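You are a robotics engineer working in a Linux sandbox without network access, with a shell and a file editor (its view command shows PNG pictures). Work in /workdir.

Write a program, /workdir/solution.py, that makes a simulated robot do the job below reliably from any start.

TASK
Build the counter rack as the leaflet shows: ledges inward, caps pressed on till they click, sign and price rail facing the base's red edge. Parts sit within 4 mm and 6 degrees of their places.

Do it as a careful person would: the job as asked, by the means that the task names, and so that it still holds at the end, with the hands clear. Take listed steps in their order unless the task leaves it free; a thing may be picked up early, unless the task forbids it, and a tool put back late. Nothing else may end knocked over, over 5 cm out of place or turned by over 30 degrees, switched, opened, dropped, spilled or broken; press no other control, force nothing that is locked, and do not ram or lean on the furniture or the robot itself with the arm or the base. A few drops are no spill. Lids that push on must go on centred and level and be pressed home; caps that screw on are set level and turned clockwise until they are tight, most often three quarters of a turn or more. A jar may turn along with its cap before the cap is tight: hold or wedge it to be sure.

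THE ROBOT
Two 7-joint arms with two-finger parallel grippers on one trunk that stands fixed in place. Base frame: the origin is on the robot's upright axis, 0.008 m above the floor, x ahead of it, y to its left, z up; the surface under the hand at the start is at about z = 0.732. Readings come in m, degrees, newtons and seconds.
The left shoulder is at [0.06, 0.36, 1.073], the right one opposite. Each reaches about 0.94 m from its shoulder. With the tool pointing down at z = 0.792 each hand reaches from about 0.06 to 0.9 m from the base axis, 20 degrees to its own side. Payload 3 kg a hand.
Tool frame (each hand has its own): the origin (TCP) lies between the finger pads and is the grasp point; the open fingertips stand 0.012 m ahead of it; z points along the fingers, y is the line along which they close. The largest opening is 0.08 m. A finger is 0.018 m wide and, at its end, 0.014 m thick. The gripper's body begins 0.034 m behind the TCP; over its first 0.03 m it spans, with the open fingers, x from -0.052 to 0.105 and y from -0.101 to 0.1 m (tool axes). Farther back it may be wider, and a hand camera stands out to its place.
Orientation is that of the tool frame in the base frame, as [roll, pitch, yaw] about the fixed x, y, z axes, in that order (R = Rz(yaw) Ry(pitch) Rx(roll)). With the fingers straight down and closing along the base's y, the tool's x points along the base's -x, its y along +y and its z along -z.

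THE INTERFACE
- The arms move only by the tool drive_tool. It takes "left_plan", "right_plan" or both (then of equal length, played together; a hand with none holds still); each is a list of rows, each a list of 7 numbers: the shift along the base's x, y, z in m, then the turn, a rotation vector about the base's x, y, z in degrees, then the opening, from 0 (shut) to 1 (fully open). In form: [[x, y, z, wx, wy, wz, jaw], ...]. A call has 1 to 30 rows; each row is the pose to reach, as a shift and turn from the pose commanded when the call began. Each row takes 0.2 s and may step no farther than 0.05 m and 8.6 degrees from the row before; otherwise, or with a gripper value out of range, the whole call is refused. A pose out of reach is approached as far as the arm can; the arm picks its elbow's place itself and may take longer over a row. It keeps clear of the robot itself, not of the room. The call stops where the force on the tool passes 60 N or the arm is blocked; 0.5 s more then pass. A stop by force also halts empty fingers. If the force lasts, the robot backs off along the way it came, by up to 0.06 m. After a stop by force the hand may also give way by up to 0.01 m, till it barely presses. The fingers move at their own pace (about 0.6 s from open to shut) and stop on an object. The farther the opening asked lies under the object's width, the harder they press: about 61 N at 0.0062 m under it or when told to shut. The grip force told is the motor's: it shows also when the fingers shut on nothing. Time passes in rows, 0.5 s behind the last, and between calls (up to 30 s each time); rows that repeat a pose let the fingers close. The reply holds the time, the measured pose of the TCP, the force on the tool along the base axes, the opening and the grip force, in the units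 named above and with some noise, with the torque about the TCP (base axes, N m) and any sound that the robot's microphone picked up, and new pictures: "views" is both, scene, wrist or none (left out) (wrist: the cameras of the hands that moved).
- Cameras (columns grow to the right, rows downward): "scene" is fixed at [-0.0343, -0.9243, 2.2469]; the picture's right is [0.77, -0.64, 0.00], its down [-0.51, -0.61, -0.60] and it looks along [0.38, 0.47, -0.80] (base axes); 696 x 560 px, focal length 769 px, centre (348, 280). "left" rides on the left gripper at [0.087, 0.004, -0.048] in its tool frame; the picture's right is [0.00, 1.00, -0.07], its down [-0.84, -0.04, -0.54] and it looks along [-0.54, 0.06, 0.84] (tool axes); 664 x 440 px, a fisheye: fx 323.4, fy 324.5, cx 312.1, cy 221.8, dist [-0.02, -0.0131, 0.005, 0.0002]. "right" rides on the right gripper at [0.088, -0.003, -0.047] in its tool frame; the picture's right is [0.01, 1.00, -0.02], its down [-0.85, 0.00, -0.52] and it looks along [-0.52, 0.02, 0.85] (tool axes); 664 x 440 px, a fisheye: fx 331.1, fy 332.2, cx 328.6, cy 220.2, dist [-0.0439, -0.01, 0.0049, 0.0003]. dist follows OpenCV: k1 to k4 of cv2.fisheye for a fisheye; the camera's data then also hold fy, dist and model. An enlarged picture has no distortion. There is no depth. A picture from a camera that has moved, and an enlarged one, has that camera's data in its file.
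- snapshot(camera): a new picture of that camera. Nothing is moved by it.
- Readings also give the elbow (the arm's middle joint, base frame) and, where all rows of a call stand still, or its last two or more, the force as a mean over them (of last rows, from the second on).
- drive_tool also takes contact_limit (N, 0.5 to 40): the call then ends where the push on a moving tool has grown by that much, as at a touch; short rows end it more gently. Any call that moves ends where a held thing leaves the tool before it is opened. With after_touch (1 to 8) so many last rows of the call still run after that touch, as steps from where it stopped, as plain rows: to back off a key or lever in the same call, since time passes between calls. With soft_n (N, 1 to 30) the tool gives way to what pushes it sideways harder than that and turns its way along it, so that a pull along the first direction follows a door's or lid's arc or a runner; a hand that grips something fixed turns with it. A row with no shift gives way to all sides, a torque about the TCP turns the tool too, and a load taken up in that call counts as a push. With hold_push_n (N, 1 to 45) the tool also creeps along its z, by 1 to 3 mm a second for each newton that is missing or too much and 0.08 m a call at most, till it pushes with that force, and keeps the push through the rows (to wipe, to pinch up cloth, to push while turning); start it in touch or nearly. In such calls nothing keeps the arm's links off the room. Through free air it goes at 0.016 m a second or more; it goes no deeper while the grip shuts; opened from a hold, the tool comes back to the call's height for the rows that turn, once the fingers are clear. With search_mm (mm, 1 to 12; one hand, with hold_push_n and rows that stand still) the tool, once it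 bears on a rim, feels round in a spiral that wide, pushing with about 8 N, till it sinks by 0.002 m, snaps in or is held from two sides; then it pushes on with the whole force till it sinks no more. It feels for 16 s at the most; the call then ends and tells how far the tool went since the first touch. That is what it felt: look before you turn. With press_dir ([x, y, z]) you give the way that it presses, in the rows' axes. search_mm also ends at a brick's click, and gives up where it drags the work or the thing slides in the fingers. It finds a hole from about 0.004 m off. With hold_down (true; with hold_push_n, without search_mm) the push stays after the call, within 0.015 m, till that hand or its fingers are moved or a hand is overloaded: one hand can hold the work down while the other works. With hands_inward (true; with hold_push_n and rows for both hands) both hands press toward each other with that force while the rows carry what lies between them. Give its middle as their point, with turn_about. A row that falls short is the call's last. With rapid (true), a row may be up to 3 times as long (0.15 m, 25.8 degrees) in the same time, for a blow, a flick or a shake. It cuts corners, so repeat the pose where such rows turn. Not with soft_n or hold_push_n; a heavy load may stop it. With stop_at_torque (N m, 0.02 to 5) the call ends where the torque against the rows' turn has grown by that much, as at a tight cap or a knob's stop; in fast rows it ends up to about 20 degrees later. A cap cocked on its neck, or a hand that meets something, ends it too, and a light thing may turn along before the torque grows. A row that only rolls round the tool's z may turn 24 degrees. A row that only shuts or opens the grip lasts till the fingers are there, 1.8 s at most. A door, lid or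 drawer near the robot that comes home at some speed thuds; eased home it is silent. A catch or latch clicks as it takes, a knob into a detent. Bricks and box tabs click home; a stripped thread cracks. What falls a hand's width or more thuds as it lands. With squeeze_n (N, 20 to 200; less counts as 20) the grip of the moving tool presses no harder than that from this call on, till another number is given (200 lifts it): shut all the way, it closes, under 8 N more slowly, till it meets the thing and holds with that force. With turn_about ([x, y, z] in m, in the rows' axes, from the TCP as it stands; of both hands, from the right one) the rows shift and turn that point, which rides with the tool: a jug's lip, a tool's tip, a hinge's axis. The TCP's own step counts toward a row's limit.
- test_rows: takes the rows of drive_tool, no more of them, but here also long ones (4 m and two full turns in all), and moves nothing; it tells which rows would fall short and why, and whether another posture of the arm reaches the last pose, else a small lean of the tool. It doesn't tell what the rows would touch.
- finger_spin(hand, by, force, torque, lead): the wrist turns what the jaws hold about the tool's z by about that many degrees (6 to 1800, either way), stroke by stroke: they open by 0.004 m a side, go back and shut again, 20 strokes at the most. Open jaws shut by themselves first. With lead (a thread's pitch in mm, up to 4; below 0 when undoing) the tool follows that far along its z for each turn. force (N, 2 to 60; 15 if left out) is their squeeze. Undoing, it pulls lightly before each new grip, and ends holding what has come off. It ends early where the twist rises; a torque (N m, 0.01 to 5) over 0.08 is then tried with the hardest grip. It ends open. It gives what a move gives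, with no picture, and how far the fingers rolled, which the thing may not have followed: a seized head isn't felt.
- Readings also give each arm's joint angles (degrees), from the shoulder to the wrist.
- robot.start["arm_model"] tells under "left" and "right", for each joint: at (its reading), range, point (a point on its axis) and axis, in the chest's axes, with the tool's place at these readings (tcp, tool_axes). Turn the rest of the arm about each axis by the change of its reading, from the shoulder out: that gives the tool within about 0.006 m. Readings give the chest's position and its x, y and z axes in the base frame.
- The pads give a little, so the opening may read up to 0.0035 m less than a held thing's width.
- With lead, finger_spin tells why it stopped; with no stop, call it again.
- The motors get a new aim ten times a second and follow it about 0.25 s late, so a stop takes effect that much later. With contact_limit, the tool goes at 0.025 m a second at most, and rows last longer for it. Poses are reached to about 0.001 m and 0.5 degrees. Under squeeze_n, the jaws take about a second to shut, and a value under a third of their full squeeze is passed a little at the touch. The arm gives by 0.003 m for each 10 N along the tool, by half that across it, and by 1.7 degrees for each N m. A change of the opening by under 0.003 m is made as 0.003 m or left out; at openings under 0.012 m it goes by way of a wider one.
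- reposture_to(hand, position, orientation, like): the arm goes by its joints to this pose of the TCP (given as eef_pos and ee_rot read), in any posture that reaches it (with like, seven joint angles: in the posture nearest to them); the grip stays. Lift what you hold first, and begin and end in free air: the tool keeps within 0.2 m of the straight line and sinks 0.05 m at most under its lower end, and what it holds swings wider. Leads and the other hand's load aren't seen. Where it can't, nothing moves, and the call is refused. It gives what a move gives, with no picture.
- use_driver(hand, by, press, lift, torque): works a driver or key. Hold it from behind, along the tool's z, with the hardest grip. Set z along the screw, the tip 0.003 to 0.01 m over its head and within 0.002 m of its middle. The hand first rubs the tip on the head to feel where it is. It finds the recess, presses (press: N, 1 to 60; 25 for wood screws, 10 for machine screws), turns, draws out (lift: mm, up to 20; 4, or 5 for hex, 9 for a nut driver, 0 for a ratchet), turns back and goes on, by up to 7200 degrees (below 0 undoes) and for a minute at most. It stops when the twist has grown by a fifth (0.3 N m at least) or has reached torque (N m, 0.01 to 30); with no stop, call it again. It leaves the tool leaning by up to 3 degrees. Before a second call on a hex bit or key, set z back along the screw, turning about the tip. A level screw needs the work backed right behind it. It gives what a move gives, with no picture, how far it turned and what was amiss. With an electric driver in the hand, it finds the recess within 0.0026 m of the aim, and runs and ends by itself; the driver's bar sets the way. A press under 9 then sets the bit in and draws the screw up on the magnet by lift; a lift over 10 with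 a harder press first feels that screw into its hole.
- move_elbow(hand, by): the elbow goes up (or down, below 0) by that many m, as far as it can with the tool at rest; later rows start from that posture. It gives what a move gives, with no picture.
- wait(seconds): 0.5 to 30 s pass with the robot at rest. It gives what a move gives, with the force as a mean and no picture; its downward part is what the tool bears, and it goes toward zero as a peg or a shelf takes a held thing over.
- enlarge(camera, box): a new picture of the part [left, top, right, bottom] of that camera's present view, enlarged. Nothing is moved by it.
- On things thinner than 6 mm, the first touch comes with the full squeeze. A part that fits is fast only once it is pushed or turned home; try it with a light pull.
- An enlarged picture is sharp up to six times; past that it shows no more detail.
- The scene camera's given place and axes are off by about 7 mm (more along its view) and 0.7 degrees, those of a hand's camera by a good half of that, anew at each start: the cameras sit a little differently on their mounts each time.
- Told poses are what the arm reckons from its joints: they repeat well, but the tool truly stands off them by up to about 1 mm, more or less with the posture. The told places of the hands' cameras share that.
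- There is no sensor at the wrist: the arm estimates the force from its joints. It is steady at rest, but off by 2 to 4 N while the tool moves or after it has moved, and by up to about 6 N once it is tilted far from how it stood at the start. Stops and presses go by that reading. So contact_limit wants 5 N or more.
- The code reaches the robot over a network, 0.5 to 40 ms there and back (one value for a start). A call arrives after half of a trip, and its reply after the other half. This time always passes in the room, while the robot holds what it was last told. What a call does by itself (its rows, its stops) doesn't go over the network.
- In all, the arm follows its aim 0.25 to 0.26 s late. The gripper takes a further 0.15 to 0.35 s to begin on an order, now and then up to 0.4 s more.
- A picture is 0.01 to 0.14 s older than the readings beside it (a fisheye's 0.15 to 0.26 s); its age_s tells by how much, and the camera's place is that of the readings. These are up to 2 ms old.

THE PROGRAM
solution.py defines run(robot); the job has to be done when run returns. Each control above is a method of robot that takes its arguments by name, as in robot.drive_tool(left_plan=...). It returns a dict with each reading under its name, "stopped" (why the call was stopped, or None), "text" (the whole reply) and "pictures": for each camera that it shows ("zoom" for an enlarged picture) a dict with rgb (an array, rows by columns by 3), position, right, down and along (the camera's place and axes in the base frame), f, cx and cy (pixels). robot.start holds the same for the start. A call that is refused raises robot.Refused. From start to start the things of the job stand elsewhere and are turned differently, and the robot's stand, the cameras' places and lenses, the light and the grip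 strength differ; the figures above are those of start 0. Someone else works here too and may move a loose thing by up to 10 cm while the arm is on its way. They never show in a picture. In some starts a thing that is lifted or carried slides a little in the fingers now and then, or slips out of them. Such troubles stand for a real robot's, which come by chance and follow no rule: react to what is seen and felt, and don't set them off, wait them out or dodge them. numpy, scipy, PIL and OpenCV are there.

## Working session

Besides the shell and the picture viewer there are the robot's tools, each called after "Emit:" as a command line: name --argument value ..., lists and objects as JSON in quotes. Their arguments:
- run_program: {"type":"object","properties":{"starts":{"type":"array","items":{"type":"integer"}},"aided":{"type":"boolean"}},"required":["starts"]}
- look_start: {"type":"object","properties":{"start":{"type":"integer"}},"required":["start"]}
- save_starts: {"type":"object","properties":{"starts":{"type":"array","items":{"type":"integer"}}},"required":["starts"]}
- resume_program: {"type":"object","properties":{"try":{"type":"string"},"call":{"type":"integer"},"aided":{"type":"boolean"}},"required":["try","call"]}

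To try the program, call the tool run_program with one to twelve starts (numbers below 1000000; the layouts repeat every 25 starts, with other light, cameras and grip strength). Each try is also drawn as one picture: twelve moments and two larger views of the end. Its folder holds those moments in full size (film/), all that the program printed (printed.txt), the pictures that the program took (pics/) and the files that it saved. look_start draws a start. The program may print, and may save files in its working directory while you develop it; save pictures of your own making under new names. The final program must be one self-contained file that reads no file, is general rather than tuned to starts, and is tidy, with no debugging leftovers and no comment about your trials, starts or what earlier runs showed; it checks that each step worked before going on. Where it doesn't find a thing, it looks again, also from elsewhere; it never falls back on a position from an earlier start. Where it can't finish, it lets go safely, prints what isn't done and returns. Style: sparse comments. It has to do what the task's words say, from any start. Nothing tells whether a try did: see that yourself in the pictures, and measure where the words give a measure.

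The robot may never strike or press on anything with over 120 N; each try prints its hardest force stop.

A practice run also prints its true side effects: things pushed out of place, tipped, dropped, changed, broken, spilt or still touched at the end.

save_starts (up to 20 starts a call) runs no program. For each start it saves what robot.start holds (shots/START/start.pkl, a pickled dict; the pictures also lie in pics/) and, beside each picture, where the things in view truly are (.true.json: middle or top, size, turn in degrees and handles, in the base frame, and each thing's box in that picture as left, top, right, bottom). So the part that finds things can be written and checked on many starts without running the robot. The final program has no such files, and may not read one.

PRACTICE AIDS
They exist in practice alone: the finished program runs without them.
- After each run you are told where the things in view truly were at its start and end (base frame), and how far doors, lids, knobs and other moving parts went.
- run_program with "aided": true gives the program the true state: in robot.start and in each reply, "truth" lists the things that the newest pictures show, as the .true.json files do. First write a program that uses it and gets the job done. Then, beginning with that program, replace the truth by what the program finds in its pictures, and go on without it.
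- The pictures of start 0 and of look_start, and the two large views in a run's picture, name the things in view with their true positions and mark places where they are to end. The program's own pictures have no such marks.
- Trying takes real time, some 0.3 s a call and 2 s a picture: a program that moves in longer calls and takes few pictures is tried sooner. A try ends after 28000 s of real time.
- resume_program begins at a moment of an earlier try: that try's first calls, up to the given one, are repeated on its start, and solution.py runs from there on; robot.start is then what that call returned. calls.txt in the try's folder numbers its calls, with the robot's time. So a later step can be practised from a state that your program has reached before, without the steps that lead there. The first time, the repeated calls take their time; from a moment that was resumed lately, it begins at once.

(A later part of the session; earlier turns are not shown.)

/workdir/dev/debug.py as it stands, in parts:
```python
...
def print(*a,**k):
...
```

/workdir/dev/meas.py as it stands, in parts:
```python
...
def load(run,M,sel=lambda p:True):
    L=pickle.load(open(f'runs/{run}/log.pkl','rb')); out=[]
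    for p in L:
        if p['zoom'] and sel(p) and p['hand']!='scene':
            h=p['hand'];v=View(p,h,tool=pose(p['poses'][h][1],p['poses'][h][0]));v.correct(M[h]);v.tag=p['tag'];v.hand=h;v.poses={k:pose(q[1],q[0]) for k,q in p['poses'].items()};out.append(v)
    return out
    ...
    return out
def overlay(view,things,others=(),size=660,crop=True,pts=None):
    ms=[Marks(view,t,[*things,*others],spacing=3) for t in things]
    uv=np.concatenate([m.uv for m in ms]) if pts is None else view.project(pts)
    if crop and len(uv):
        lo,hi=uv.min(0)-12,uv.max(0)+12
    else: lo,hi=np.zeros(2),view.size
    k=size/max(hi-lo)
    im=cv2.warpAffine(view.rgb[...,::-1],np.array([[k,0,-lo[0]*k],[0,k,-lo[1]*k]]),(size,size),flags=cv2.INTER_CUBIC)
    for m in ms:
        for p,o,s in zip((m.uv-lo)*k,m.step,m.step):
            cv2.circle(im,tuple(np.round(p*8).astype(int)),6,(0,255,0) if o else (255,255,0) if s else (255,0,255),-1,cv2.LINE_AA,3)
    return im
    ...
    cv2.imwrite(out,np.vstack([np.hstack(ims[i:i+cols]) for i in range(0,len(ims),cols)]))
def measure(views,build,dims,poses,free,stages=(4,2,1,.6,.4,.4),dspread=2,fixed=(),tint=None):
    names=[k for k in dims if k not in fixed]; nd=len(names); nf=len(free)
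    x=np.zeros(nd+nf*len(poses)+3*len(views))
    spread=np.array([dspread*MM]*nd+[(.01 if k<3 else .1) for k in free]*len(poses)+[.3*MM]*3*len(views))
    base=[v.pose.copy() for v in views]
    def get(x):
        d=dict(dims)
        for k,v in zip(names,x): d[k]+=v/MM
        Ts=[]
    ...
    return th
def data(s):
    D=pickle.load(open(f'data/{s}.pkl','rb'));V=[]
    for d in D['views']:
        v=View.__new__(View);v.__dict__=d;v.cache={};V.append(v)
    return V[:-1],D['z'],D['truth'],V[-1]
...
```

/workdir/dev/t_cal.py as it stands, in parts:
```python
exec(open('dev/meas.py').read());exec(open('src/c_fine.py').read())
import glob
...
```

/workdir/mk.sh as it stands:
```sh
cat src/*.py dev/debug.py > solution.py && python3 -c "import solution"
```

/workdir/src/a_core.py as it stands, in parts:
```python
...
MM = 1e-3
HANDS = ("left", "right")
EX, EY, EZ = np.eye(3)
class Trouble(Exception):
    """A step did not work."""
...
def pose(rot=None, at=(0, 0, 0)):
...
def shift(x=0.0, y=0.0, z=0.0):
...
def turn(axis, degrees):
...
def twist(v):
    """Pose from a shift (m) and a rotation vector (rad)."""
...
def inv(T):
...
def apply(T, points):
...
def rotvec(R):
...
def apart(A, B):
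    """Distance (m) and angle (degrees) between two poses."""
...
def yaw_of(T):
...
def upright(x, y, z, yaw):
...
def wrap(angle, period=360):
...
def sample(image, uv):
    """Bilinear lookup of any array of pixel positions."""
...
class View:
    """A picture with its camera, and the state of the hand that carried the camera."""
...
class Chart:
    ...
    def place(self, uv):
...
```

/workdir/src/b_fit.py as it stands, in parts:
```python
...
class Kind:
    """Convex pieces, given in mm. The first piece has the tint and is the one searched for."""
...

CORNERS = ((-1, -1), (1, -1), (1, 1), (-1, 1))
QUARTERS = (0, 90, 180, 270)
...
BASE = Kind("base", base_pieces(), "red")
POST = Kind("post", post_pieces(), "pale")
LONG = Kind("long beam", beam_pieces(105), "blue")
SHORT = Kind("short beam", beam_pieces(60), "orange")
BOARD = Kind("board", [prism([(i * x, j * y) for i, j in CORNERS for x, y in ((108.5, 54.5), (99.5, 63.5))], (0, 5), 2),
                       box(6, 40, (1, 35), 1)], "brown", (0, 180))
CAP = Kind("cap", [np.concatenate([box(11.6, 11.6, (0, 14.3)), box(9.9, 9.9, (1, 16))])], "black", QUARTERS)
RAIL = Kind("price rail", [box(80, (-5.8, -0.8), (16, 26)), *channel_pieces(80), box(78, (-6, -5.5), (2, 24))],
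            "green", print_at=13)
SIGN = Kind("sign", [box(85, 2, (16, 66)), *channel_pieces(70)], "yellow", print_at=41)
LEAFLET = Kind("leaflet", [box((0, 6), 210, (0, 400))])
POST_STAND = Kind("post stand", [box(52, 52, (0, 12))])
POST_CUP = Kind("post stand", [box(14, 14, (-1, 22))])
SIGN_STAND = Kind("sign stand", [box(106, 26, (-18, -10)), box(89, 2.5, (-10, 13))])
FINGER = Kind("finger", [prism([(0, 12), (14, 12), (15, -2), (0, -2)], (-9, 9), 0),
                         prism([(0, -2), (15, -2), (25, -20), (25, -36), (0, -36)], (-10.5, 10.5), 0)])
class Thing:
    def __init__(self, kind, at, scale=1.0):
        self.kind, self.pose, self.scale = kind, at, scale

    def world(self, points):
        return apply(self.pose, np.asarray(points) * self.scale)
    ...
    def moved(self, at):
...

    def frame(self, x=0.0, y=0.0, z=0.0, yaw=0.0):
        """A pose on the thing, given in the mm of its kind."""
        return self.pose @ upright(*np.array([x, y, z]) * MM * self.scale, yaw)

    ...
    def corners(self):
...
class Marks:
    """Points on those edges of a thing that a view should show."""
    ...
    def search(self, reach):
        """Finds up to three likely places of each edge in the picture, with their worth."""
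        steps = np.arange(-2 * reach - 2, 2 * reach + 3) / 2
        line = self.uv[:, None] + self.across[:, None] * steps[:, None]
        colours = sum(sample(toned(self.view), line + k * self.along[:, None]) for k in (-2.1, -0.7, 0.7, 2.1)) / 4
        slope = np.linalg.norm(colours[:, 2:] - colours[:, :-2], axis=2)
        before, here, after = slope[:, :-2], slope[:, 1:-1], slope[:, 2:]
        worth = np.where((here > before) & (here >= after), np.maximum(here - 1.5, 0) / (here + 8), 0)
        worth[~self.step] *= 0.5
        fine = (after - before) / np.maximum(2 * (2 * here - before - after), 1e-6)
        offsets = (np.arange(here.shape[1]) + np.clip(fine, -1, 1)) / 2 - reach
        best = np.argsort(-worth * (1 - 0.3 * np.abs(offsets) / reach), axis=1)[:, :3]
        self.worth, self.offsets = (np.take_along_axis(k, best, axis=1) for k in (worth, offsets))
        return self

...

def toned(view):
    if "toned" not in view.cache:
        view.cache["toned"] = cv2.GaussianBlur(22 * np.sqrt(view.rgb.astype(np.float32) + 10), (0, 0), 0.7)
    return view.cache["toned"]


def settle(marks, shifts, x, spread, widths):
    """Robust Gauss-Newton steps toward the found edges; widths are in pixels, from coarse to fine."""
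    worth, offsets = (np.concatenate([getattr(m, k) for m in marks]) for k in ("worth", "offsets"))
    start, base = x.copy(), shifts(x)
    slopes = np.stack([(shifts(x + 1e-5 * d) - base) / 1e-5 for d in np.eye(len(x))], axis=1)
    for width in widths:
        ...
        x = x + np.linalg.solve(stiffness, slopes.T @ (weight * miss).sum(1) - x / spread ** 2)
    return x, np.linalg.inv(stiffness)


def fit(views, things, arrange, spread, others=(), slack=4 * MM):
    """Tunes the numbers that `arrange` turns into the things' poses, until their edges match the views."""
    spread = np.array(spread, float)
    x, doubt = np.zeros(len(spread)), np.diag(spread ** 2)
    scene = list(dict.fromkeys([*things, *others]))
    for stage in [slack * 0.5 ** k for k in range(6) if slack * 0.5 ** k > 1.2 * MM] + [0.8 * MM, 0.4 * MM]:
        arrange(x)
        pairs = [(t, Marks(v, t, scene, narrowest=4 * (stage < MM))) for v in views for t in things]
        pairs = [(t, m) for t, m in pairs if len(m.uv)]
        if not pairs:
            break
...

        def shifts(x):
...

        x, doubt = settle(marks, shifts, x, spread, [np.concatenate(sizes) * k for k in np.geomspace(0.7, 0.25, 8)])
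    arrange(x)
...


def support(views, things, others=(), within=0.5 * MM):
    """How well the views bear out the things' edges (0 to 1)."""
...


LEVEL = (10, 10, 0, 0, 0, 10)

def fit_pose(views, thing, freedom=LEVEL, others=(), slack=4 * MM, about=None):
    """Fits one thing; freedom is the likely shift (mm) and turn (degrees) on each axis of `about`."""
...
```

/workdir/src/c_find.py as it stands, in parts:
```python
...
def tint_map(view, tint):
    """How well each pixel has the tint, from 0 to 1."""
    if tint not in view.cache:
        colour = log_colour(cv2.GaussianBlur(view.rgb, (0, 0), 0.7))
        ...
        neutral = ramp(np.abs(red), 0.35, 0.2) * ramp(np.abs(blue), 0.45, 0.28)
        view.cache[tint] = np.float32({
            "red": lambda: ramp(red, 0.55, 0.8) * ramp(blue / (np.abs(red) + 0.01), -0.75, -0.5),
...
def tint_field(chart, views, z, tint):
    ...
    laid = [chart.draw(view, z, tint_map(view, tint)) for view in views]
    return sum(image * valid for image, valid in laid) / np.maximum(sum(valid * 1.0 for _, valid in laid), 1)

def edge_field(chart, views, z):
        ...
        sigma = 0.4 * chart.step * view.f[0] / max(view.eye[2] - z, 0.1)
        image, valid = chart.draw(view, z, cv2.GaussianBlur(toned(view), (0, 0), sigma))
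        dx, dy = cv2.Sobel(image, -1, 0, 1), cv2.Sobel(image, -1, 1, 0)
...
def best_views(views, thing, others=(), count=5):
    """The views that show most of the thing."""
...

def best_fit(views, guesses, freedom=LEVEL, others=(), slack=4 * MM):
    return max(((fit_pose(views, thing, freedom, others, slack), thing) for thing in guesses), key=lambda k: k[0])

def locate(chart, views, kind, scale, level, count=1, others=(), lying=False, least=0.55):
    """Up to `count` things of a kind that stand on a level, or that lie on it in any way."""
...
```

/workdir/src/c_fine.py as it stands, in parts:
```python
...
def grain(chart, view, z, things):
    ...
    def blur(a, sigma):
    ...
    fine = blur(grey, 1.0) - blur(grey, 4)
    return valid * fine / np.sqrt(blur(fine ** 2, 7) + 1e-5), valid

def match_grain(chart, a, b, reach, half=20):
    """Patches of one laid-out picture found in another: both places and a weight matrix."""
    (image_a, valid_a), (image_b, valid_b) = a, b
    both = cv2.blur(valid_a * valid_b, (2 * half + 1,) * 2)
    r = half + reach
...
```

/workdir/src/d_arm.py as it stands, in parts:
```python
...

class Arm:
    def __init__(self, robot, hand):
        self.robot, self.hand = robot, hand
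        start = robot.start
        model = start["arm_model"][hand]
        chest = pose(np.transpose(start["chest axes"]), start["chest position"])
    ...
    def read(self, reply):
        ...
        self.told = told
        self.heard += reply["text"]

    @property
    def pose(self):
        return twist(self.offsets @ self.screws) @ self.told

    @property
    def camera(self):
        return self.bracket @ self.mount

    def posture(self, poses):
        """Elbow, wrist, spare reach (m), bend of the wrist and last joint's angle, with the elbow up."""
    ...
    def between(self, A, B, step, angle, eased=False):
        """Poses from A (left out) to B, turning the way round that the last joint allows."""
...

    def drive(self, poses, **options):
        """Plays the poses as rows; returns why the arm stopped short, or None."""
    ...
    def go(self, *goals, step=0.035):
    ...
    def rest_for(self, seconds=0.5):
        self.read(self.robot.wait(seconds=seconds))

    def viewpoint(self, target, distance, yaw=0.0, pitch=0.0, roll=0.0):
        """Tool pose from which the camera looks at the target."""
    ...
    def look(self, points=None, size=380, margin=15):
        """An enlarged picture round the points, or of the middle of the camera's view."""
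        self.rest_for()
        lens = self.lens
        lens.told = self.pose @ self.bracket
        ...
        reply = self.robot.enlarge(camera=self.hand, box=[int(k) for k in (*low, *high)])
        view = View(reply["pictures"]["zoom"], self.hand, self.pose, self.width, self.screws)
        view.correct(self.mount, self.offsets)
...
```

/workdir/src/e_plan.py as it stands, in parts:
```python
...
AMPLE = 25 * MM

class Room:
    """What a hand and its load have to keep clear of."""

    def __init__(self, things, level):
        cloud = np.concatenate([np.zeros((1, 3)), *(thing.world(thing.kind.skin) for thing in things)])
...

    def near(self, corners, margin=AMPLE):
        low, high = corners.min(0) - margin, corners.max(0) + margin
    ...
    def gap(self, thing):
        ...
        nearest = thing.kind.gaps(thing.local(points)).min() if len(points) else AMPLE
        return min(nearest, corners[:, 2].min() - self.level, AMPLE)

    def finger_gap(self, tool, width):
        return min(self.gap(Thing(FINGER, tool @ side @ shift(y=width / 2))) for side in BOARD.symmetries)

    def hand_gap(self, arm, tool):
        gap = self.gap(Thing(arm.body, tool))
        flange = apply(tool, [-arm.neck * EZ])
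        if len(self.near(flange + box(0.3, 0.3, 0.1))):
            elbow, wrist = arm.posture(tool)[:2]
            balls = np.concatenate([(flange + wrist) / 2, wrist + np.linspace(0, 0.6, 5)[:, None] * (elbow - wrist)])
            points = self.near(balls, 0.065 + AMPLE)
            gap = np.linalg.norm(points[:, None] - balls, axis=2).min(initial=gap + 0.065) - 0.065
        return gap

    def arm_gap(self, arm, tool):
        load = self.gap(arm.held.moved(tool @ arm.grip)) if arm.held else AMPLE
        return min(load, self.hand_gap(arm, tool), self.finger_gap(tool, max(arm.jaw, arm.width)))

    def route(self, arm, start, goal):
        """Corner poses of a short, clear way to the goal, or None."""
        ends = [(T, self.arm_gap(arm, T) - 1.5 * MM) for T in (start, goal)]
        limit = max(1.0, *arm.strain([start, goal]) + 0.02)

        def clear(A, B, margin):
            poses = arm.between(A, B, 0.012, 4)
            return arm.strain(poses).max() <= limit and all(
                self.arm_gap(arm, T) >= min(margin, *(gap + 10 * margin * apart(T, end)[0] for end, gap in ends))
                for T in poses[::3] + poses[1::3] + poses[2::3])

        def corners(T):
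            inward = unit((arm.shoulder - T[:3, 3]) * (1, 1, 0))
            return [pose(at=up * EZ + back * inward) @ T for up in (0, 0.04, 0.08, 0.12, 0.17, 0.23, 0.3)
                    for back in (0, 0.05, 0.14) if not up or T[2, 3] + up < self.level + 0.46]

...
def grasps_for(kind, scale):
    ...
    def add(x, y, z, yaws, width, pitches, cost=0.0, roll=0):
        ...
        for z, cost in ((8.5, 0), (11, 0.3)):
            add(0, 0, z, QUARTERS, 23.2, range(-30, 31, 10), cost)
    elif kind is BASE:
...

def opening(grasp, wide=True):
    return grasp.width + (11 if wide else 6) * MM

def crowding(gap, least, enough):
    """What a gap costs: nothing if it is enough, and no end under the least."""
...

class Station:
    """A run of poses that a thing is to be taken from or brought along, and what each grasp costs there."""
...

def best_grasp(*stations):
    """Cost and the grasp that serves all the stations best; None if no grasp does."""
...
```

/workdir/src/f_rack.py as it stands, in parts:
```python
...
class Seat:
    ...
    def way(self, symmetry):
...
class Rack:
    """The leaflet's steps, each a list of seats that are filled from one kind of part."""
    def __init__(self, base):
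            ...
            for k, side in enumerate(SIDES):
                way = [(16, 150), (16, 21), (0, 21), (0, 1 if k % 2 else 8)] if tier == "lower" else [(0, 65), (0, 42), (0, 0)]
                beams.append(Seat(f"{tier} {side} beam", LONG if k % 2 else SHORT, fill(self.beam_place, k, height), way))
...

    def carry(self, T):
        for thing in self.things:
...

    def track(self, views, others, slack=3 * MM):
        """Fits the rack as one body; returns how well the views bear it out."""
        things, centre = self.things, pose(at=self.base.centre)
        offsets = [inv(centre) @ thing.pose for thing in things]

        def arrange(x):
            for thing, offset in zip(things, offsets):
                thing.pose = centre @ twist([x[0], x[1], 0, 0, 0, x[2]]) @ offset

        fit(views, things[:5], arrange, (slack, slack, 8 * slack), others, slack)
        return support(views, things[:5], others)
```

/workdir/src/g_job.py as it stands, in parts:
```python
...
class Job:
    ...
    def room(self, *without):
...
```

View /workdir/pics/m1.png

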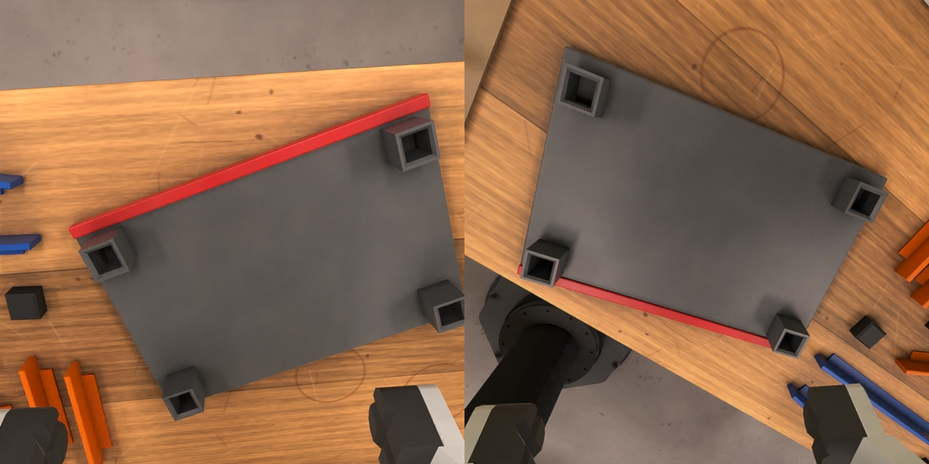

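```bash
cd /workdir
grep -h "grip " runs/012_start*/printed.txt | sed 's/[][]/ /g' | awk '{m=0; for(i=4;i<=9;i++){v=$i<0?-$i:$i; if(v>m)m=v}; if(m>1.6) print}' | head -20
cat > dev/lib.py <<'E'
import sys,pickle,time,glob
for f in sorted(glob.glob('src/*.py')): exec(compile(open(f).read(),f,'exec'))
np.set_printoptions(precision=2,suppress=True,linewidth=170)
_m=open('dev/meas.py').read()
exec(_m[_m.index('def overlay'):_m.index('def measure')]+_m[_m.index('def data'):])
ALLK=[BASE,POST,LONG,SHORT,BOARD,CAP,RAIL,SIGN,LEAFLET,POST_STAND,POST_CUP,SIGN_STAND]
def kind_of(n,k): return min([K for K in ALLK if K.name==n],key=lambda K:abs(len(K.skin)-k))
class Log:
    def __init__(s,run):
        D=pickle.load(open(f'runs/{run}/log.pkl','rb'));s.L=D['log'];s.truth=dict(D['truth'])
    def view(s,i):
        v=View.__new__(View);v.__dict__=dict(s.L[i]['view'],cache={});v.rgb=cv2.imdecode(v.rgb,1);return v
    def things(s,i): return [Thing(kind_of(n,k),T,c) for n,T,c,k in s.L[i]['things']]
class Fake:
    Refused=RuntimeError
    def __init__(s,n=0): s.start=pickle.load(open(f'shots/{n}/start.pkl','rb'))
E
cat > dev/t.py <<'E'
exec(open('dev/lib.py').read())
for run in ('010_start0','012_start7'):
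  G=Log(run);prior=None
  for i,e in enumerate(G.L):
    if e['held'] is None: continue
    if e['by'][-2]=='take': prior=e['grip'];print()
    v=G.view(i);T=G.things(i);t=T[e['held']];out=[]
    if run=='010_start0' and i>100 and t.kind is not CAP: continue
    for fr in ((.4,.2,.4,.2,.2,.2),(4,.2,4,.2,4,.2)):
        t.pose=v.tool@prior
        w=fit_pose([v],t,fr,T,2.5*MM,v.tool);D=inv(v.tool)@t.pose@inv(prior)
        out.append('%.2f x%5.1f z%5.1f p%5.1f'%(w,D[0,3]*1e3,D[2,3]*1e3,np.degrees(rotvec(D[:3,:3]))[1]))
    t.pose=v.tool@prior
    print(i,t.kind.name[:5],'%.2f'%support([v],[t],T),*out,sep=' | ')
E
python3 dev/t.py | cat -s | grep -v '^$' | head -75
```

```text
 74/22     grip 0.91>0.95  -0.04 -0.01 -0.63   -0.16 -1.73 -0.15 
 88/25     grip 0.69>0.95   1.68  0.39 -0.77   0.07 0.59 0.01 
 87/25     grip 0.84>0.95  -1.39 -0.21  2.02    0.4  -1.01 -0.14 
 123/32     grip 0.74>0.90  -0.26 -0.09  1.48   -0.1   2.49  0.06 
21 | long  | 0.90 | 0.96 x  0.0 z -0.3 p -0.0 | 0.97 x  0.3 z -0.8 p -0.5
22 | long  | 0.83 | 0.97 x  0.1 z -0.3 p -0.0 | 0.97 x  0.4 z -0.8 p -0.3
24 | long  | 0.95 | 0.94 x -0.1 z -0.0 p -0.1 | 0.96 x  0.0 z -0.1 p -0.6
25 | long  | 0.92 | 0.97 x  0.4 z -0.0 p  0.2 | 0.94 x -0.0 z  0.7 p  2.1
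27 | long  | 0.81 | 0.79 x  0.1 z -0.1 p  0.0 | 0.96 x -0.9 z -0.9 p  6.6
28 | long  | 0.92 | 0.94 x -0.0 z -0.2 p -0.0 | 0.95 x  0.5 z -0.8 p  0.6
35 | post | 0.47 | 0.93 x  0.5 z  0.3 p -0.2 | 0.93 x  0.8 z  0.2 p -0.3
36 | post | 0.68 | 0.72 x  0.4 z  0.4 p  0.2 | 0.72 x  0.3 z  0.5 p  0.3
37 | post | 0.63 | 0.73 x  0.3 z  0.0 p  0.4 | 0.73 x  0.1 z  1.2 p  0.4
41 | post | 0.64 | 0.97 x  0.7 z  0.3 p -0.1 | 0.97 x  1.1 z  0.2 p -0.3
42 | post | 0.55 | 0.71 x  0.5 z  0.4 p  0.4 | 0.81 x  0.6 z  2.6 p  0.3
43 | post | 0.57 | 0.71 x  0.6 z  0.4 p  0.4 | 0.78 x  0.6 z  1.5 p  0.5
47 | post | 0.69 | 0.94 x  0.7 z  0.4 p -0.1 | 0.94 x  1.1 z  0.3 p -0.3
48 | post | 0.66 | 0.91 x  0.5 z  0.3 p  0.0 | 0.93 x  1.5 z -0.1 p -0.3
49 | post | 0.51 | 0.94 x  0.8 z  0.5 p -0.1 | 0.94 x  1.3 z  0.3 p -0.2
53 | post | 0.83 | 0.97 x  0.5 z  0.3 p -0.2 | 0.97 x  0.7 z  0.2 p -0.3
54 | post | 0.76 | 0.93 x  0.4 z  0.5 p -0.2 | 0.93 x  0.7 z  0.4 p -0.3
55 | post | 0.73 | 0.93 x  0.3 z  0.5 p -0.1 | 0.93 x  0.9 z  0.4 p -0.3
59 | short | 0.94 | 0.93 x  0.0 z -0.0 p  0.0 | 0.95 x  2.2 z -2.1 p -2.1
60 | short | 0.94 | 0.90 x  0.2 z  0.2 p  0.0 | 0.90 x  0.1 z -0.0 p  0.6
61 | short | 0.88 | 0.93 x -0.0 z -0.1 p  0.0 | 0.95 x -0.2 z -0.0 p  0.1
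65 | short | 0.85 | 0.92 x  0.2 z  0.1 p  0.0 | 0.91 x  0.6 z -0.4 p  0.3
66 | short | 0.84 | 0.90 x  0.4 z  0.4 p  0.1 | 0.88 x  0.5 z  0.2 p  0.4
67 | short | 0.83 | 0.96 x  0.1 z  0.1 p  0.0 | 0.96 x  0.3 z -0.0 p  0.2
71 | long  | 0.95 | 0.97 x -0.2 z -0.3 p -0.1 | 0.97 x  0.6 z -0.8 p -1.2
72 | long  | 0.96 | 0.97 x -0.0 z -0.1 p -0.0 | 0.97 x  0.5 z -0.6 p -0.9
73 | long  | 0.85 | 0.87 x  0.2 z -0.0 p  0.0 | 0.92 x  0.6 z -0.5 p -0.5
77 | long  | 0.97 | 0.97 x  0.0 z -0.2 p -0.1 | 0.97 x  0.7 z -0.7 p -1.2
78 | long  | 0.85 | 0.95 x  0.1 z -0.4 p  0.1 | 0.97 x -0.2 z -1.1 p  1.4
79 | long  | 0.81 | 0.94 x -0.2 z -0.2 p -0.0 | 0.95 x  0.6 z  1.4 p  2.0
83 | board | 0.90 | 0.94 x -0.2 z  0.1 p  0.1 | 0.94 x -0.2 z  0.1 p  0.1
84 | board | 0.85 | 0.90 x -0.4 z  0.0 p  0.1 | 0.93 x -0.4 z -0.0 p  0.1
85 | board | 0.81 | 0.88 x -0.5 z  0.1 p  0.1 | 0.90 x -0.5 z  0.1 p  0.1
86 | board | 0.88 | 0.91 x -0.3 z -0.1 p  0.0 | 0.90 x -0.3 z -0.1 p  0.0
87 | board | 0.67 | 0.89 x -0.1 z -0.5 p  0.0 | 0.89 x -0.1 z -0.5 p  0.1
91 | short | 0.92 | 0.91 x  0.2 z -0.2 p -0.1 | 0.89 x  0.5 z -0.9 p -1.7
92 | short | 0.89 | 0.93 x  0.3 z -0.4 p -0.0 | 0.91 x  1.0 z -1.2 p  0.5
93 | short | 0.87 | 0.93 x  0.1 z -0.4 p -0.0 | 0.93 x  0.5 z -0.9 p  0.2
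97 | short | 0.89 | 0.94 x -0.2 z  0.0 p -0.2 | 0.94 x -0.3 z  0.4 p -0.4
98 | short | 0.78 | 0.90 x -0.0 z  0.3 p -0.0 | 0.96 x -0.1 z  2.3 p  0.7
99 | short | 0.78 | 0.89 x -0.2 z  0.0 p -0.1 | 0.84 x  0.7 z  0.9 p -1.2
124 | cap | 0.81 | 0.90 x  0.7 z -0.7 p  0.1 | 0.91 x  1.0 z -1.0 p  0.7
125 | cap | 0.90 | 0.91 x  0.1 z  0.0 p  0.1 | 0.91 x  0.3 z -0.2 p  0.8
126 | cap | 0.90 | 0.91 x -0.0 z -0.2 p  0.0 | 0.91 x  0.3 z -0.4 p  0.8
127 | cap | 0.82 | 0.88 x -0.0 z -0.3 p  0.0 | 0.88 x  0.3 z -0.5 p  0.7
128 | cap | 0.72 | 0.89 x  0.0 z -0.4 p  0.0 | 0.91 x  0.5 z -0.8 p  0.7
129 | cap | 0.83 | 0.90 x -0.1 z -0.3 p  0.0 | 0.88 x  0.1 z -0.5 p  0.9
130 | cap | 0.83 | 0.84 x  0.1 z -0.1 p  0.0 | 0.86 x  0.4 z -0.4 p  0.8
21 | long  | 0.95 | 0.96 x -0.2 z -0.1 p -0.1 | 0.97 x  0.1 z -0.3 p -1.0
22 | long  | 0.96 | 0.95 x -0.1 z -0.1 p -0.1 | 0.96 x  0.3 z -0.5 p -0.9
24 | cap | 0.88 | 0.95 x  0.8 z -0.4 p  0.3 | 0.94 x  1.0 z -0.5 p  0.8
25 | cap | 0.90 | 0.94 x  0.6 z -0.4 p  0.3 | 0.93 x  0.9 z -0.6 p  0.9
27 | long  | 0.91 | 0.94 x  0.1 z -0.1 p -0.1 | 0.94 x  0.1 z -0.1 p -0.1
28 | long  | 0.86 | 0.93 x  0.3 z  0.1 p -0.1 | 0.94 x  0.3 z  0.1 p -0.1
30 | long  | 0.96 | 0.94 x  0.2 z  0.0 p  0.1 | 0.94 x  0.3 z -0.1 p  0.1
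31 | long  | 0.74 | 0.78 x -0.0 z -0.2 p  0.3 | 0.90 x -0.1 z  1.4 p  2.5
38 | post | 0.66 | 0.92 x  0.4 z  0.1 p -0.2 | 0.92 x  1.0 z -0.1 p -0.4
39 | post | 0.81 | 0.94 x  0.1 z  0.2 p -0.1 | 0.94 x  0.4 z  0.1 p -0.2
40 | post | 0.73 | 0.93 x  0.0 z  0.4 p -0.1 | 0.93 x  0.1 z  0.3 p -0.2
44 | post | 0.79 | 0.93 x  0.5 z  0.4 p -0.3 | 0.93 x  0.8 z  0.3 p -0.4
45 | post | 0.77 | 0.95 x  0.4 z  0.6 p -0.1 | 0.95 x  0.5 z  0.5 p -0.1
46 | post | 0.76 | 0.96 x  0.5 z  0.3 p -0.0 | 0.96 x  0.7 z  0.2 p -0.1
50 | post | 0.89 | 0.91 x  0.2 z -0.0 p -0.1 | 0.91 x  0.4 z -0.1 p -0.1
51 | post | 0.75 | 0.91 x  0.1 z  0.1 p -0.2 | 0.91 x  0.7 z -0.2 p -0.4
52 | post | 0.73 | 0.95 x -0.0 z  0.3 p -0.1 | 0.95 x  0.3 z  0.2 p -0.3
56 | post | 0.74 | 0.93 x  0.6 z  0.4 p -0.3 | 0.93 x  1.1 z  0.2 p -0.5
57 | post | 0.89 | 0.96 x  0.4 z  0.2 p -0.1 | 0.96 x  1.0 z -0.0 p -0.4
58 | post | 0.90 | 0.96 x  0.3 z  0.1 p -0.2 | 0.96 x  0.9 z -0.1 p -0.4
62 | short | 0.88 | 0.96 x -0.2 z -0.3 p -0.1 | 0.95 x  0.8 z -1.0 p -1.3
63 | short | 0.80 | 0.95 x -0.2 z -0.3 p -0.0 | 0.96 x  0.9 z -1.3 p -0.8
64 | short | 0.89 | 0.96 x -0.1 z -0.2 p -0.0 | 0.96 x  0.7 z -0.8 p -0.9
65 | short | 0.85 | 0.95 x -0.2 z -0.3 p -0.0 | 0.95 x  0.9 z -1.2 p -0.8
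```

```bash
cd /workdir && cat > dev/ed.py <<'E'
def sub(f,a,b,n=1):
    f=f if '/' in f else 'src/'+f
    s=open(f).read(); assert s.count(a)>=1,(f,a); assert n==0 or s.count(a)==n,(f,a,s.count(a)); open(f,'w').write(s.replace(a,b))
def cut(f,a,b,new):
    f=f if '/' in f else 'src/'+f
    s=open(f).read(); i=s.index(a); j=s.index(b,i) if b else len(s); open(f,'w').write(s[:i]+new+s[j:])
E
python3 - <<'E'
exec(open('dev/ed.py').read())
sub('b_fit.py','''        view.cache["toned"] = cv2.GaussianBlur(22 * np.sqrt(view.rgb.astype(np.float32) + 10), (0, 0), 0.7)''','''        view.cache["toned"] = np.uint16(cv2.GaussianBlur(2200 * np.sqrt(view.rgb.astype(np.float32) + 10), (0, 0), 0.7))''')
sub('b_fit.py','def toned(view):\n','def toned(view):\n    """The picture with even grain in darks and lights, in hundredths."""\n')
sub('b_fit.py','colours = sum(sample(toned(self.view), line + k * self.along[:, None]) for k in (-2.1, -0.7, 0.7, 2.1)) / 4','colours = sum(sample(toned(self.view), line + k * self.along[:, None]) / 400 for k in (-2.1, -0.7, 0.7, 2.1))')
sub('c_find.py','cv2.GaussianBlur(toned(view), (0, 0), sigma)','cv2.GaussianBlur(toned(view) / np.float32(100), (0, 0), sigma)')
sub('c_find.py','from 0 to 1."""\n    if tint not','from 0 to 255."""\n    if tint not')
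sub('c_find.py','view.cache[tint] = np.float32({','view.cache[tint] = np.uint8(255 * {')
sub('c_find.py','sum(image * valid for image, valid in laid) / np','sum(image * valid / 255 for image, valid in laid) / np')
sub('c_fine.py','return valid * fine / np.sqrt(blur(fine ** 2, 7) + 1e-5), valid','return np.int8(np.clip(25 * valid * fine / np.sqrt(blur(fine ** 2, 7) + 1e-5), -127, 127).round()), valid > 0')
sub('c_fine.py','''    (image_a, valid_a), (image_b, valid_b) = a, b
    both = cv2.blur(valid_a * valid_b, (2 * half + 1,) * 2)''','''    image_a, image_b = np.float32(a[0]), np.float32(b[0])
    both = cv2.blur(np.float32(a[1] & b[1]), (2 * half + 1,) * 2)''')
cut('b_fit.py','def support(','LEVEL = ','''def edges_found(views, things, others=(), within=0.5 * MM):
    """How much of the things' edges the views bear out, and how much they should."""
    total = count = 0
    for view, thing in itertools.product(views, things):
        m = Marks(view, thing, others)
        if m.step.any():
            size = np.maximum(within * view.f[0] / m.depth, 1.0)
            m.search(int(np.median(size) + 2))
            found = (np.minimum(m.worth / 0.25, 1) * np.exp(-0.5 * (m.offsets / size[:, None]) ** 4)).max(1)
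            weight = m.step / np.bincount(m.edge)[m.edge] ** 0.6
            total, count = total + found @ weight, count + weight.sum()
    return total, count


def support(views, things, others=()):
    """How well the views bear out the things' edges (0 to 1)."""
    total, count = edges_found(views, things, others)
    return total / (count + 0.5)


''')
E
cat > dev/t.py <<'E'
exec(open('dev/lib.py').read())
for run in ['010_start0']+['012_start%d'%k for k in range(1,8)]:
  G=Log(run);V=[G.view(i) for i in range(20)];T=G.things(20)
  tr=[x for x in G.truth[1] if 'post' in x['name']]
  for t in T:
    if t.kind is POST:
        x=min(tr,key=lambda x:np.linalg.norm(x['centre'][:2]-t.pose[:2,3]))
        ty=x['yaw'] if np.linalg.norm(x['centre'][:2]-t.pose[:2,3])<.015 else np.nan
        O=[o for o in T if o is not t];B=best_views(V,t,O)
        r=np.array([edges_found(B,[t.moved(t.pose@turn(EZ,a))],O) for a in QUARTERS])
        print(run[-1],'%5.0f'%wrap(yaw_of(t.pose)-ty),r[:,0]/r[:,1],(r[:,0]-.6*r[:,1]).round(0))
G=Log('010_start0')
for i in (34,40,46,52):
    v=G.view(i);T=G.things(i);t=T[G.L[i+1]['held']];fit_pose([v],t,(2,2,0,0,0,2),T);O=[o for o in T if o is not t]
    r=np.array([edges_found([v],[t.moved(t.pose@turn(EZ,a))],O) for a in QUARTERS]);print(r[:,0]/r[:,1],(r[:,0]-.6*r[:,1]).round(0))
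E
python3 dev/t.py
```

```text
0    -1 [0.38 0.36 0.28 0.27] [-29. -38. -51. -41.]
0   nan [0.27 0.25 0.24 0.26] [-37. -51. -61. -46.]
0    -0 [0.32 0.3  0.3  0.33] [-34. -51. -40. -23.]
0    -0 [0.43 0.39 0.35 0.41] [-29. -36. -28. -21.]
1     0 [0.4  0.36 0.3  0.33] [-16. -30. -31. -19.]
1    -0 [0.41 0.38 0.35 0.37] [-21. -39. -43. -26.]
1   nan [0.35 0.35 0.33 0.34] [-28. -32. -48. -44.]
1    -1 [0.47 0.43 0.37 0.43] [-15. -19. -20. -15.]
2   nan [0.64 0.56 0.42 0.49] [  4.  -4. -26. -18.]
2     0 [0.68 0.49 0.36 0.49] [  7. -15. -34. -11.]
2     0 [0.62 0.46 0.43 0.56] [  1. -15. -20.  -3.]
2   -89 [0.66 0.7  0.63 0.56] [ 4. 11.  3. -3.]
3     0 [0.54 0.41 0.34 0.44] [ -5. -24. -40. -18.]
3    -0 [0.65 0.52 0.44 0.5 ] [  4. -11. -26. -11.]
3    -0 [0.67 0.54 0.41 0.59] [  8.  -9. -18.  -0.]
3   nan [0.53 0.46 0.36 0.42] [ -8. -15. -34. -28.]
4     0 [0.44 0.38 0.34 0.37] [-16. -33. -43. -25.]
4    -0 [0.48 0.33 0.32 0.44] [ -8. -27. -31. -12.]
4   nan [0.47 0.44 0.33 0.35] [-14. -14. -39. -39.]
4   -89 [0.5  0.51 0.49 0.48] [ -9. -10. -12. -10.]
5   -90 [0.46 0.52 0.47 0.37] [-14. -11. -16. -20.]
5   nan [0.32 0.29 0.24 0.25] [-29. -38. -67. -58.]
5     0 [0.47 0.41 0.34 0.37] [-15. -33. -43. -24.]
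5    -0 [0.53 0.43 0.37 0.46] [ -6. -20. -24. -10.]
6   nan [0.39 0.36 0.3  0.32] [-26. -28. -49. -49.]
6    -0 [0.61 0.45 0.36 0.45] [  1. -19. -36. -15.]
6    -0 [0.42 0.38 0.33 0.34] [-17. -35. -49. -31.]
6    -0 [0.56 0.48 0.41 0.51] [ -5. -16. -20.  -7.]
7    -1 [0.54 0.43 0.32 0.41] [ -7. -27. -33. -13.]
7    -1 [0.62 0.5  0.41 0.59] [  2. -13. -17.  -2.]
7    -0 [0.57 0.46 0.31 0.4 ] [ -4. -26. -45. -23.]
7   nan [0.47 0.34 0.3  0.38] [-13. -35. -54. -32.]
[0.98 0.65 0.39 0.58] [ 19.   4. -16.  -1.]
[0.96 0.65 0.44 0.63] [ 18.   4. -12.   2.]
[0.98 0.71 0.53 0.72] [14.  6. -4.  5.]
[0.99 0.58 0.4  0.67] [ 19.  -1. -15.   5.]
```

```bash
cd /workdir && python3 - <<'E'
exec(open('dev/ed.py').read())
# shapes
sub('b_fit.py','''CORNERS = (''','''def limb(length, radius=68):
    """A rounded link of an arm, along z from the origin."""
    rings = ((0.3, -radius), (0.75, -0.7 * radius), (1, 0), (1, length), (0.75, length + 0.7 * radius), (0.3, length + radius))
    return np.array([(*k * radius * turn(EZ, angle)[:2, 0], z) for k, z in rings for angle in range(0, 360, 45)])


CORNERS = (''')
sub('b_fit.py','''FINGER = Kind(''','''WRIST, FOREARM = Kind("wrist", [limb(45)]), Kind("forearm", [limb(300)])
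FINGER = Kind(''')
sub('b_fit.py','''        self.kind, self.pose, self.scale = kind, at, scale
''','''        self.kind, self.pose, self.scale = kind, at, scale
        self.lost = False
''')
sub('b_fit.py','''    def frame(self,''','''    def turned(self, axis, degrees):
        """The thing turned about one of its own axes through the middle of its first piece."""
        middle = pose(at=self.kind.pieces[0].mean(0) * self.scale)
        return self.moved(self.pose @ middle @ turn(axis, degrees) @ inv(middle))

    def frame(self,''')
cut('c_find.py','def best_fit','def locate','''def best_fit(views, guesses, freedom=LEVEL, others=(), slack=4 * MM, about=None):
    """Fits each guess; returns the support of the one with most evidence for it, and that one."""
    for guess in guesses:
        fit_pose(views, guess, freedom, others, slack, about)
    total, count = np.transpose([edges_found(views, [guess], others) for guess in guesses])
    k = np.argmax(total - 0.55 * count)
    return total[k] / (count[k] + 0.5), guesses[k]


''')
cut('b_fit.py','def fit_pose',None,'''def fit_together(views, things, freedom, others, slack, about):
    """Fits things as one body and returns its motion; freedom is the likely mm and degrees on the axes of `about`."""
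    spread = np.array(freedom) * ([MM] * 3 + [np.radians(1)] * 3)
    free = np.flatnonzero(spread)
    poses = [thing.pose for thing in things]

    def arrange(x):
        motion = about @ twist(x @ np.eye(6)[free]) @ inv(about)
        for thing, T in zip(things, poses):
            thing.pose = motion @ T

    fit(views, things, arrange, spread[free], others, slack)
    return things[0].pose @ inv(poses[0])


def fit_pose(views, thing, freedom=LEVEL, others=(), slack=4 * MM, about=None):
    fit_together(views, [thing], freedom, others, slack, pose(at=thing.centre) if about is None else about)
''')
sub('b_fit.py','''    x, doubt = np.zeros(len(spread)), np.diag(spread ** 2)
''','''    x = np.zeros(len(spread))
''')
sub('b_fit.py','x, doubt = settle','x = settle')
sub('b_fit.py','''    arrange(x)
    return x, doubt
''','''    arrange(x)
''')
sub('b_fit.py','return x, np.linalg.inv(stiffness)','return x')

# arms
cut('d_arm.py','    def drive(self','    def go(','''    def hand_parts(self, tool, width):
        return [Thing(self.body, tool), *fingers(tool, width)]

    def limbs(self, tool):
        (elbow,), (wrist,) = self.posture(tool)[:2]
        return [Thing(kind, pose(Rotation.align_vectors(end - wrist, EZ)[0].as_matrix(), wrist))
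                for kind, end in ((WRIST, apply(tool, -self.neck * EZ)), (FOREARM, elbow))]

    @property
    def parts(self):
        return self.hand_parts(self.pose, self.width) + self.limbs(self.pose)

    def rows(self, poses):
        return np.array([[*(T - self.aim)[:3, 3], *np.degrees(rotvec(T[:3, :3] @ self.aim[:3, :3].T)),
                          np.clip(self.jaw / 0.08, 0, 1)] for T in poses]).tolist()

    def drive(self, poses, **options):
        return drive_arms(self.robot, {self: poses}, **options)

''')
sub('d_arm.py','''class Arm:
''','''def fingers(tool, width):
    return [Thing(FINGER, tool @ turn(EZ, side) @ shift(y=width / 2)) for side in (0, 180)]


def drive_arms(robot, plans, **options):
    """Plays each arm's poses as rows; returns why the arms stopped short, or None."""
    for first in range(0, max(map(len, plans.values())), 30):
        parts = {arm: poses[first:first + 30] for arm, poses in plans.items()}
        reply = robot.drive_tool(**{f"{arm.hand}_plan": arm.rows(part) for arm, part in parts.items()}, **options)
        stopped = reply["stopped"] or ("out of reach" if "out of reach" in reply["text"] else None)
        for arm, part in parts.items():
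            arm.read(reply)
            arm.aim = arm.pose if stopped else part[-1]
            arm.check_hold()
        if stopped:
            return stopped
    return None


class Arm:
''')
sub('d_arm.py','''        self.heard += reply["text"]
''','''        self.heard += reply["text"]
        if self.held:
            self.held.pose = self.pose @ self.grip

    def check_hold(self):
        if self.held and self.width < MM:
            thing, self.held = self.held, None
            thing.lost = True
            raise Trouble(f"a {thing.kind.name} slipped out of the fingers")
''')
sub('d_arm.py','''        self.read(self.robot.wait(seconds=seconds))
''','''        self.read(self.robot.wait(seconds=seconds))
        self.check_hold()
''')
sub('d_arm.py','''        self.rest_for()
        lens = self.lens''','''        lens = self.lens''')
sub('d_arm.py','''        view = View(reply["pic''','''        self.heard += reply["text"]
        view = View(reply["pic''')

cut('e_plan.py','    def __init__(self, things, level)','    def near(','''    def __init__(self, things, bench=None):
        cloud = np.concatenate([[-EZ], *(thing.world(thing.kind.skin) for thing in things)])
        self.cloud, self.bench = np.ascontiguousarray(cloud[np.argsort(cloud[:, 2])].T), bench

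''')
sub('e_plan.py','return min(nearest, corners[:, 2].min() - self.level, AMPLE)','return min(nearest, corners[:, 2].min() - self.bench.level if self.bench else AMPLE, AMPLE)')
sub('e_plan.py','''class Room:
''','''class Bench:
    def __init__(self, level, sides):
        self.level, self.sides = level, np.array(sides)

    def margin(self, points):
        """How far inside the top's edges the points are."""
        return (self.sides[:, 2] - points[..., :2] @ self.sides[:, :2].T).min(-1)


class Room:
''')
cut('e_plan.py','    def finger_gap','        def corners(T)','''    def finger_gap(self, tool, width):
        return min(map(self.gap, fingers(tool, width)))

    def hand_gap(self, arm, tool):
        return min(map(self.gap, [Thing(arm.body, tool), *arm.limbs(tool)]))

    def arm_gap(self, arm, tool):
        """The least gap of the arm and its load; the bench's edge counts as a wall for the load's middle."""
        gap = min(self.hand_gap(arm, tool), self.finger_gap(tool, max(arm.jaw, arm.width)))
        if arm.held:
            load = arm.held.moved(tool @ arm.grip)
            gap = min(gap, self.gap(load), max(self.bench.margin(load.centre), 0) + 7 * MM)
        return gap

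    def route(self, arm, start, goal):
        """Corner poses of a short, clear way to the goal, or None."""
        ends = [(T, self.arm_gap(arm, T) - 1.5 * MM) for T in (start, goal)]
        limit = max(1.0, *arm.strain([start, goal]) + 0.02)

        def clear(A, B, margin):
            poses = arm.between(A, B, 0.015, 5)
            return arm.strain(poses).max() <= limit and all(
                self.arm_gap(arm, T) >= min(margin, *(gap + 10 * margin * apart(T, end)[0] for end, gap in ends))
                for T in poses[::3] + poses[1::3] + poses[2::3])

''')
sub('e_plan.py','T[2, 3] + up < self.level + 0.46','T[2, 3] + up < self.bench.level + 0.46')
cut('e_plan.py','def opening(','def crowding','''def opening(width, wide=False):
    return min(width + (13 if wide else 8) * MM, 0.08)


''')
cut('e_plan.py','class Station','def best_grasp','''def filled_in(way, step=12 * MM):
    """Poses all along a way that doesn't turn."""
    return np.concatenate([np.linspace(A, B, int(apart(A, B)[0] / step) + 2) for A, B in zip(way, way[1:])])


class Station:
    """A way that a thing is to be taken from or brought along, and what each grasp costs there."""

    def __init__(self, room, arm, grasps, way, squared=True):
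        self.room, self.arm, self.grasps = room, arm, grasps
        self.tools = np.array(way)[None] @ np.array([inv(g.grip) if squared else g.tool for g in grasps])[:, None]
        strain = arm.strain(self.tools).reshape(len(grasps), -1).max(1)
        self.effort = np.where(strain < 0.95, 2 * strain ** 3, np.inf)
        self.crowding = functools.cache(self.crowding)

    def crowding(self, k):
        hand, tips = self.room.hand_gap(self.arm, self.tools[k, -1]), AMPLE
        for tool in filled_in(self.tools[k, ::-1]):
            hand = min(hand, self.room.gap(Thing(self.arm.body, tool)))
            tips = min(tips, self.room.finger_gap(tool, opening(self.grasps[k].width)))
            cost = crowding(hand, 1.5 * MM, 8 * MM) + crowding(tips, 0.8 * MM, 3 * MM)
            if cost == np.inf:
                break
        return cost


''')
sub('e_plan.py','''            add(0, 0, z, QUARTERS, 23.2, range(-30, 31, 10), cost)''','''            add(0, 0, z, QUARTERS, 23.2, range(-50, 51, 5), cost)''')
sub('f_rack.py','[(16, 150), (16, 21), (0, 21), (0, 1 if k % 2 else 8)]','[(26, 150), (26, 24), (0, 24), (0, 0 if k % 2 else 7)]')
cut('f_rack.py','    def carry(',None,'''    def track(self, views, others, slack=3 * MM):
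        """Fits the rack as one body; returns how well the views bear it out."""
        frame = self.things[:5]
        motion = fit_together(views, frame, np.array([1, 1, 0, 0, 0, 0.5]) * slack / MM, others, slack, self.base.pose)
        for thing in self.things[5:]:
            thing.pose = motion @ thing.pose
        return support(views, frame, others)

    def register(self, view, others):
        """Corrects the aim of a distant camera by the rack that it shows."""
        copies = [thing.moved(thing.pose) for thing in self.things]
        others = [other for other in others if other not in self.things] + copies[5:]
        view.pose = inv(fit_together([view], copies[:5], (0, 0, 0, 0.2, 0.2, 0), others, 3 * MM, view.pose)) @ view.pose
''')
E
cat > dev/t.py <<'E'
exec(open('dev/lib.py').read())
A={h:Arm(Fake(),h) for h in HANDS};bench=Bench(.74,[(-1,0,-.4)])
print([Fake().start['arm_model'][h]['range'] for h in HANDS])
for sc in (.94,1.02):
  base=Thing(BASE,upright(.6,0,.74,0),sc);R=Rack(base);free={}
  for seat in R.seats:
    arm=A['left' if seat.kind in(BOARD,RAIL,SIGN) else 'right'];room=Room(R.things,bench);G=grasps_for(seat.kind,sc)
    if seat.kind in(RAIL,SIGN): G=[g for g in G if np.allclose(g.tool@g.grip,np.eye(4))]
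    st=Station(room,arm,G,seat.way(np.eye(4)));c=np.array([st.crowding(k)+g.cost for k,g in enumerate(G)])
    free[seat]=arm,inv(base.pose)@st.tools[c<np.inf],c[c<np.inf]
    if 'lower' in seat.name: print(seat.name,(c<np.inf).sum(),[(round(c[k],1),G[k].tool[[0,2],3].round(3).tolist(),G[k].tool[0,[0,2]].round(2).tolist()) for k in np.argsort(c)[:6:2]])
    seat.thing=Thing(seat.kind,seat.place(),sc)
for yaw in (0,15):
  for x in (.62,.65,.68,.71,.74):
    row=[]
    for y in (-.06,0,.05,.1,.15):
        B=upright(x,y,.74,yaw);cs={}
        for seat,(arm,tools,c) in free.items():
            s=arm.strain(B@tools).reshape(len(c),-1).max(1);cs[seat.name]=np.where(s<.95,2*s**3+c,99).min()-c.min()
        row.append('%4.1f %-22s'%(sum(v for v in cs.values() if v<50),','.join(''.join(w[:2] if w in('right','rear') else w[0] for w in k.replace(' beam','').split()) for k,v in cs.items() if v>50)))
    print(yaw,x,*row)
E
time python3 dev/t.py
```

```text
[[[-164.0, 164.0], [-99.0, 99.0], [-164.0, 164.0], [6.0, 174.0], [-164.0, 164.0], [-33.0, 179.0], [-209.0, 119.0]], [[-164.0, 164.0], [-99.0, 99.0], [-164.0, 164.0], [6.0, 174.0], [-164.0, 164.0], [-33.0, 179.0], [-209.0, 119.0]]]
lower right beam 4 [(np.float64(4.4), [0.032, 0.027], [0.97, 0.26]), (np.float64(4.8), [0.031, 0.027], [0.94, 0.34]), (np.float64(inf), [0.046, 0.028], [-0.98, -0.17])]
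lower left beam 4 [(np.float64(4.4), [0.032, 0.027], [0.97, 0.26]), (np.float64(4.8), [0.031, 0.027], [0.94, 0.34]), (np.float64(inf), [0.046, 0.028], [-0.98, -0.17])]
lower rear beam 72 [(np.float64(1.1), [0.019, 0.019], [0.87, 0.5]), (np.float64(1.4), [-0.019, 0.024], [-0.87, -0.5]), (np.float64(2.0), [0.002, 0.02], [-0.94, -0.34])]
lower front beam 72 [(np.float64(1.1), [0.019, 0.019], [0.87, 0.5]), (np.float64(1.4), [-0.019, 0.024], [-0.87, -0.5]), (np.float64(2.0), [0.002, 0.02], [-0.94, -0.34])]
lower board 18 [(np.float64(0.0), [0.0, 0.028], [0.0, 0.0]), (np.float64(0.4), [-0.0, 0.028], [-0.0, 0.0]), (np.float64(0.4), [0.0, 0.028], [0.0, -0.0])]
lower right beam 0 [(np.float64(inf), [-0.003, 0.02], [-0.87, 0.5]), (np.float64(inf), [-0.002, 0.021], [-0.94, 0.34]), (np.float64(inf), [-0.001, 0.021], [-0.98, 0.17])]
lower left beam 0 [(np.float64(inf), [-0.003, 0.02], [-0.87, 0.5]), (np.float64(inf), [-0.002, 0.021], [-0.94, 0.34]), (np.float64(inf), [-0.001, 0.021], [-0.98, 0.17])]
lower rear beam 112 [(np.float64(1.0), [0.021, 0.02], [0.87, 0.5]), (np.float64(1.4), [-0.021, 0.025], [-0.87, -0.5]), (np.float64(1.9), [0.013, 0.021], [-0.98, -0.17])]
lower front beam 112 [(np.float64(1.0), [0.021, 0.02], [0.87, 0.5]), (np.float64(1.4), [-0.021, 0.025], [-0.87, -0.5]), (np.float64(1.9), [0.013, 0.021], [-0.98, -0.17])]
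lower board 30 [(np.float64(0.0), [0.0, 0.029], [0.0, 0.0]), (np.float64(0.2), [0.0, 0.029], [-0.0, 0.0]), (np.float64(0.2), [-0.0, 0.029], [-0.0, 0.0])]Traceback (most recent call last):
  File "/workdir/dev/t.py", line 19, in <module>
    s=arm.strain(B@tools).reshape(len(c),-1).max(1);cs[seat.name]=np.where(s<.95,2*s**3+c,99).min()-c.min()
      ~~~~~~~~~~~~~~~~~~~~~~~~~~~^^^^^^^^^^^
ValueError: cannot reshape array of size 0 into shape (0,newaxis)

real	0m25.940s
user	0m35.194s
sys	0m0.064s
```

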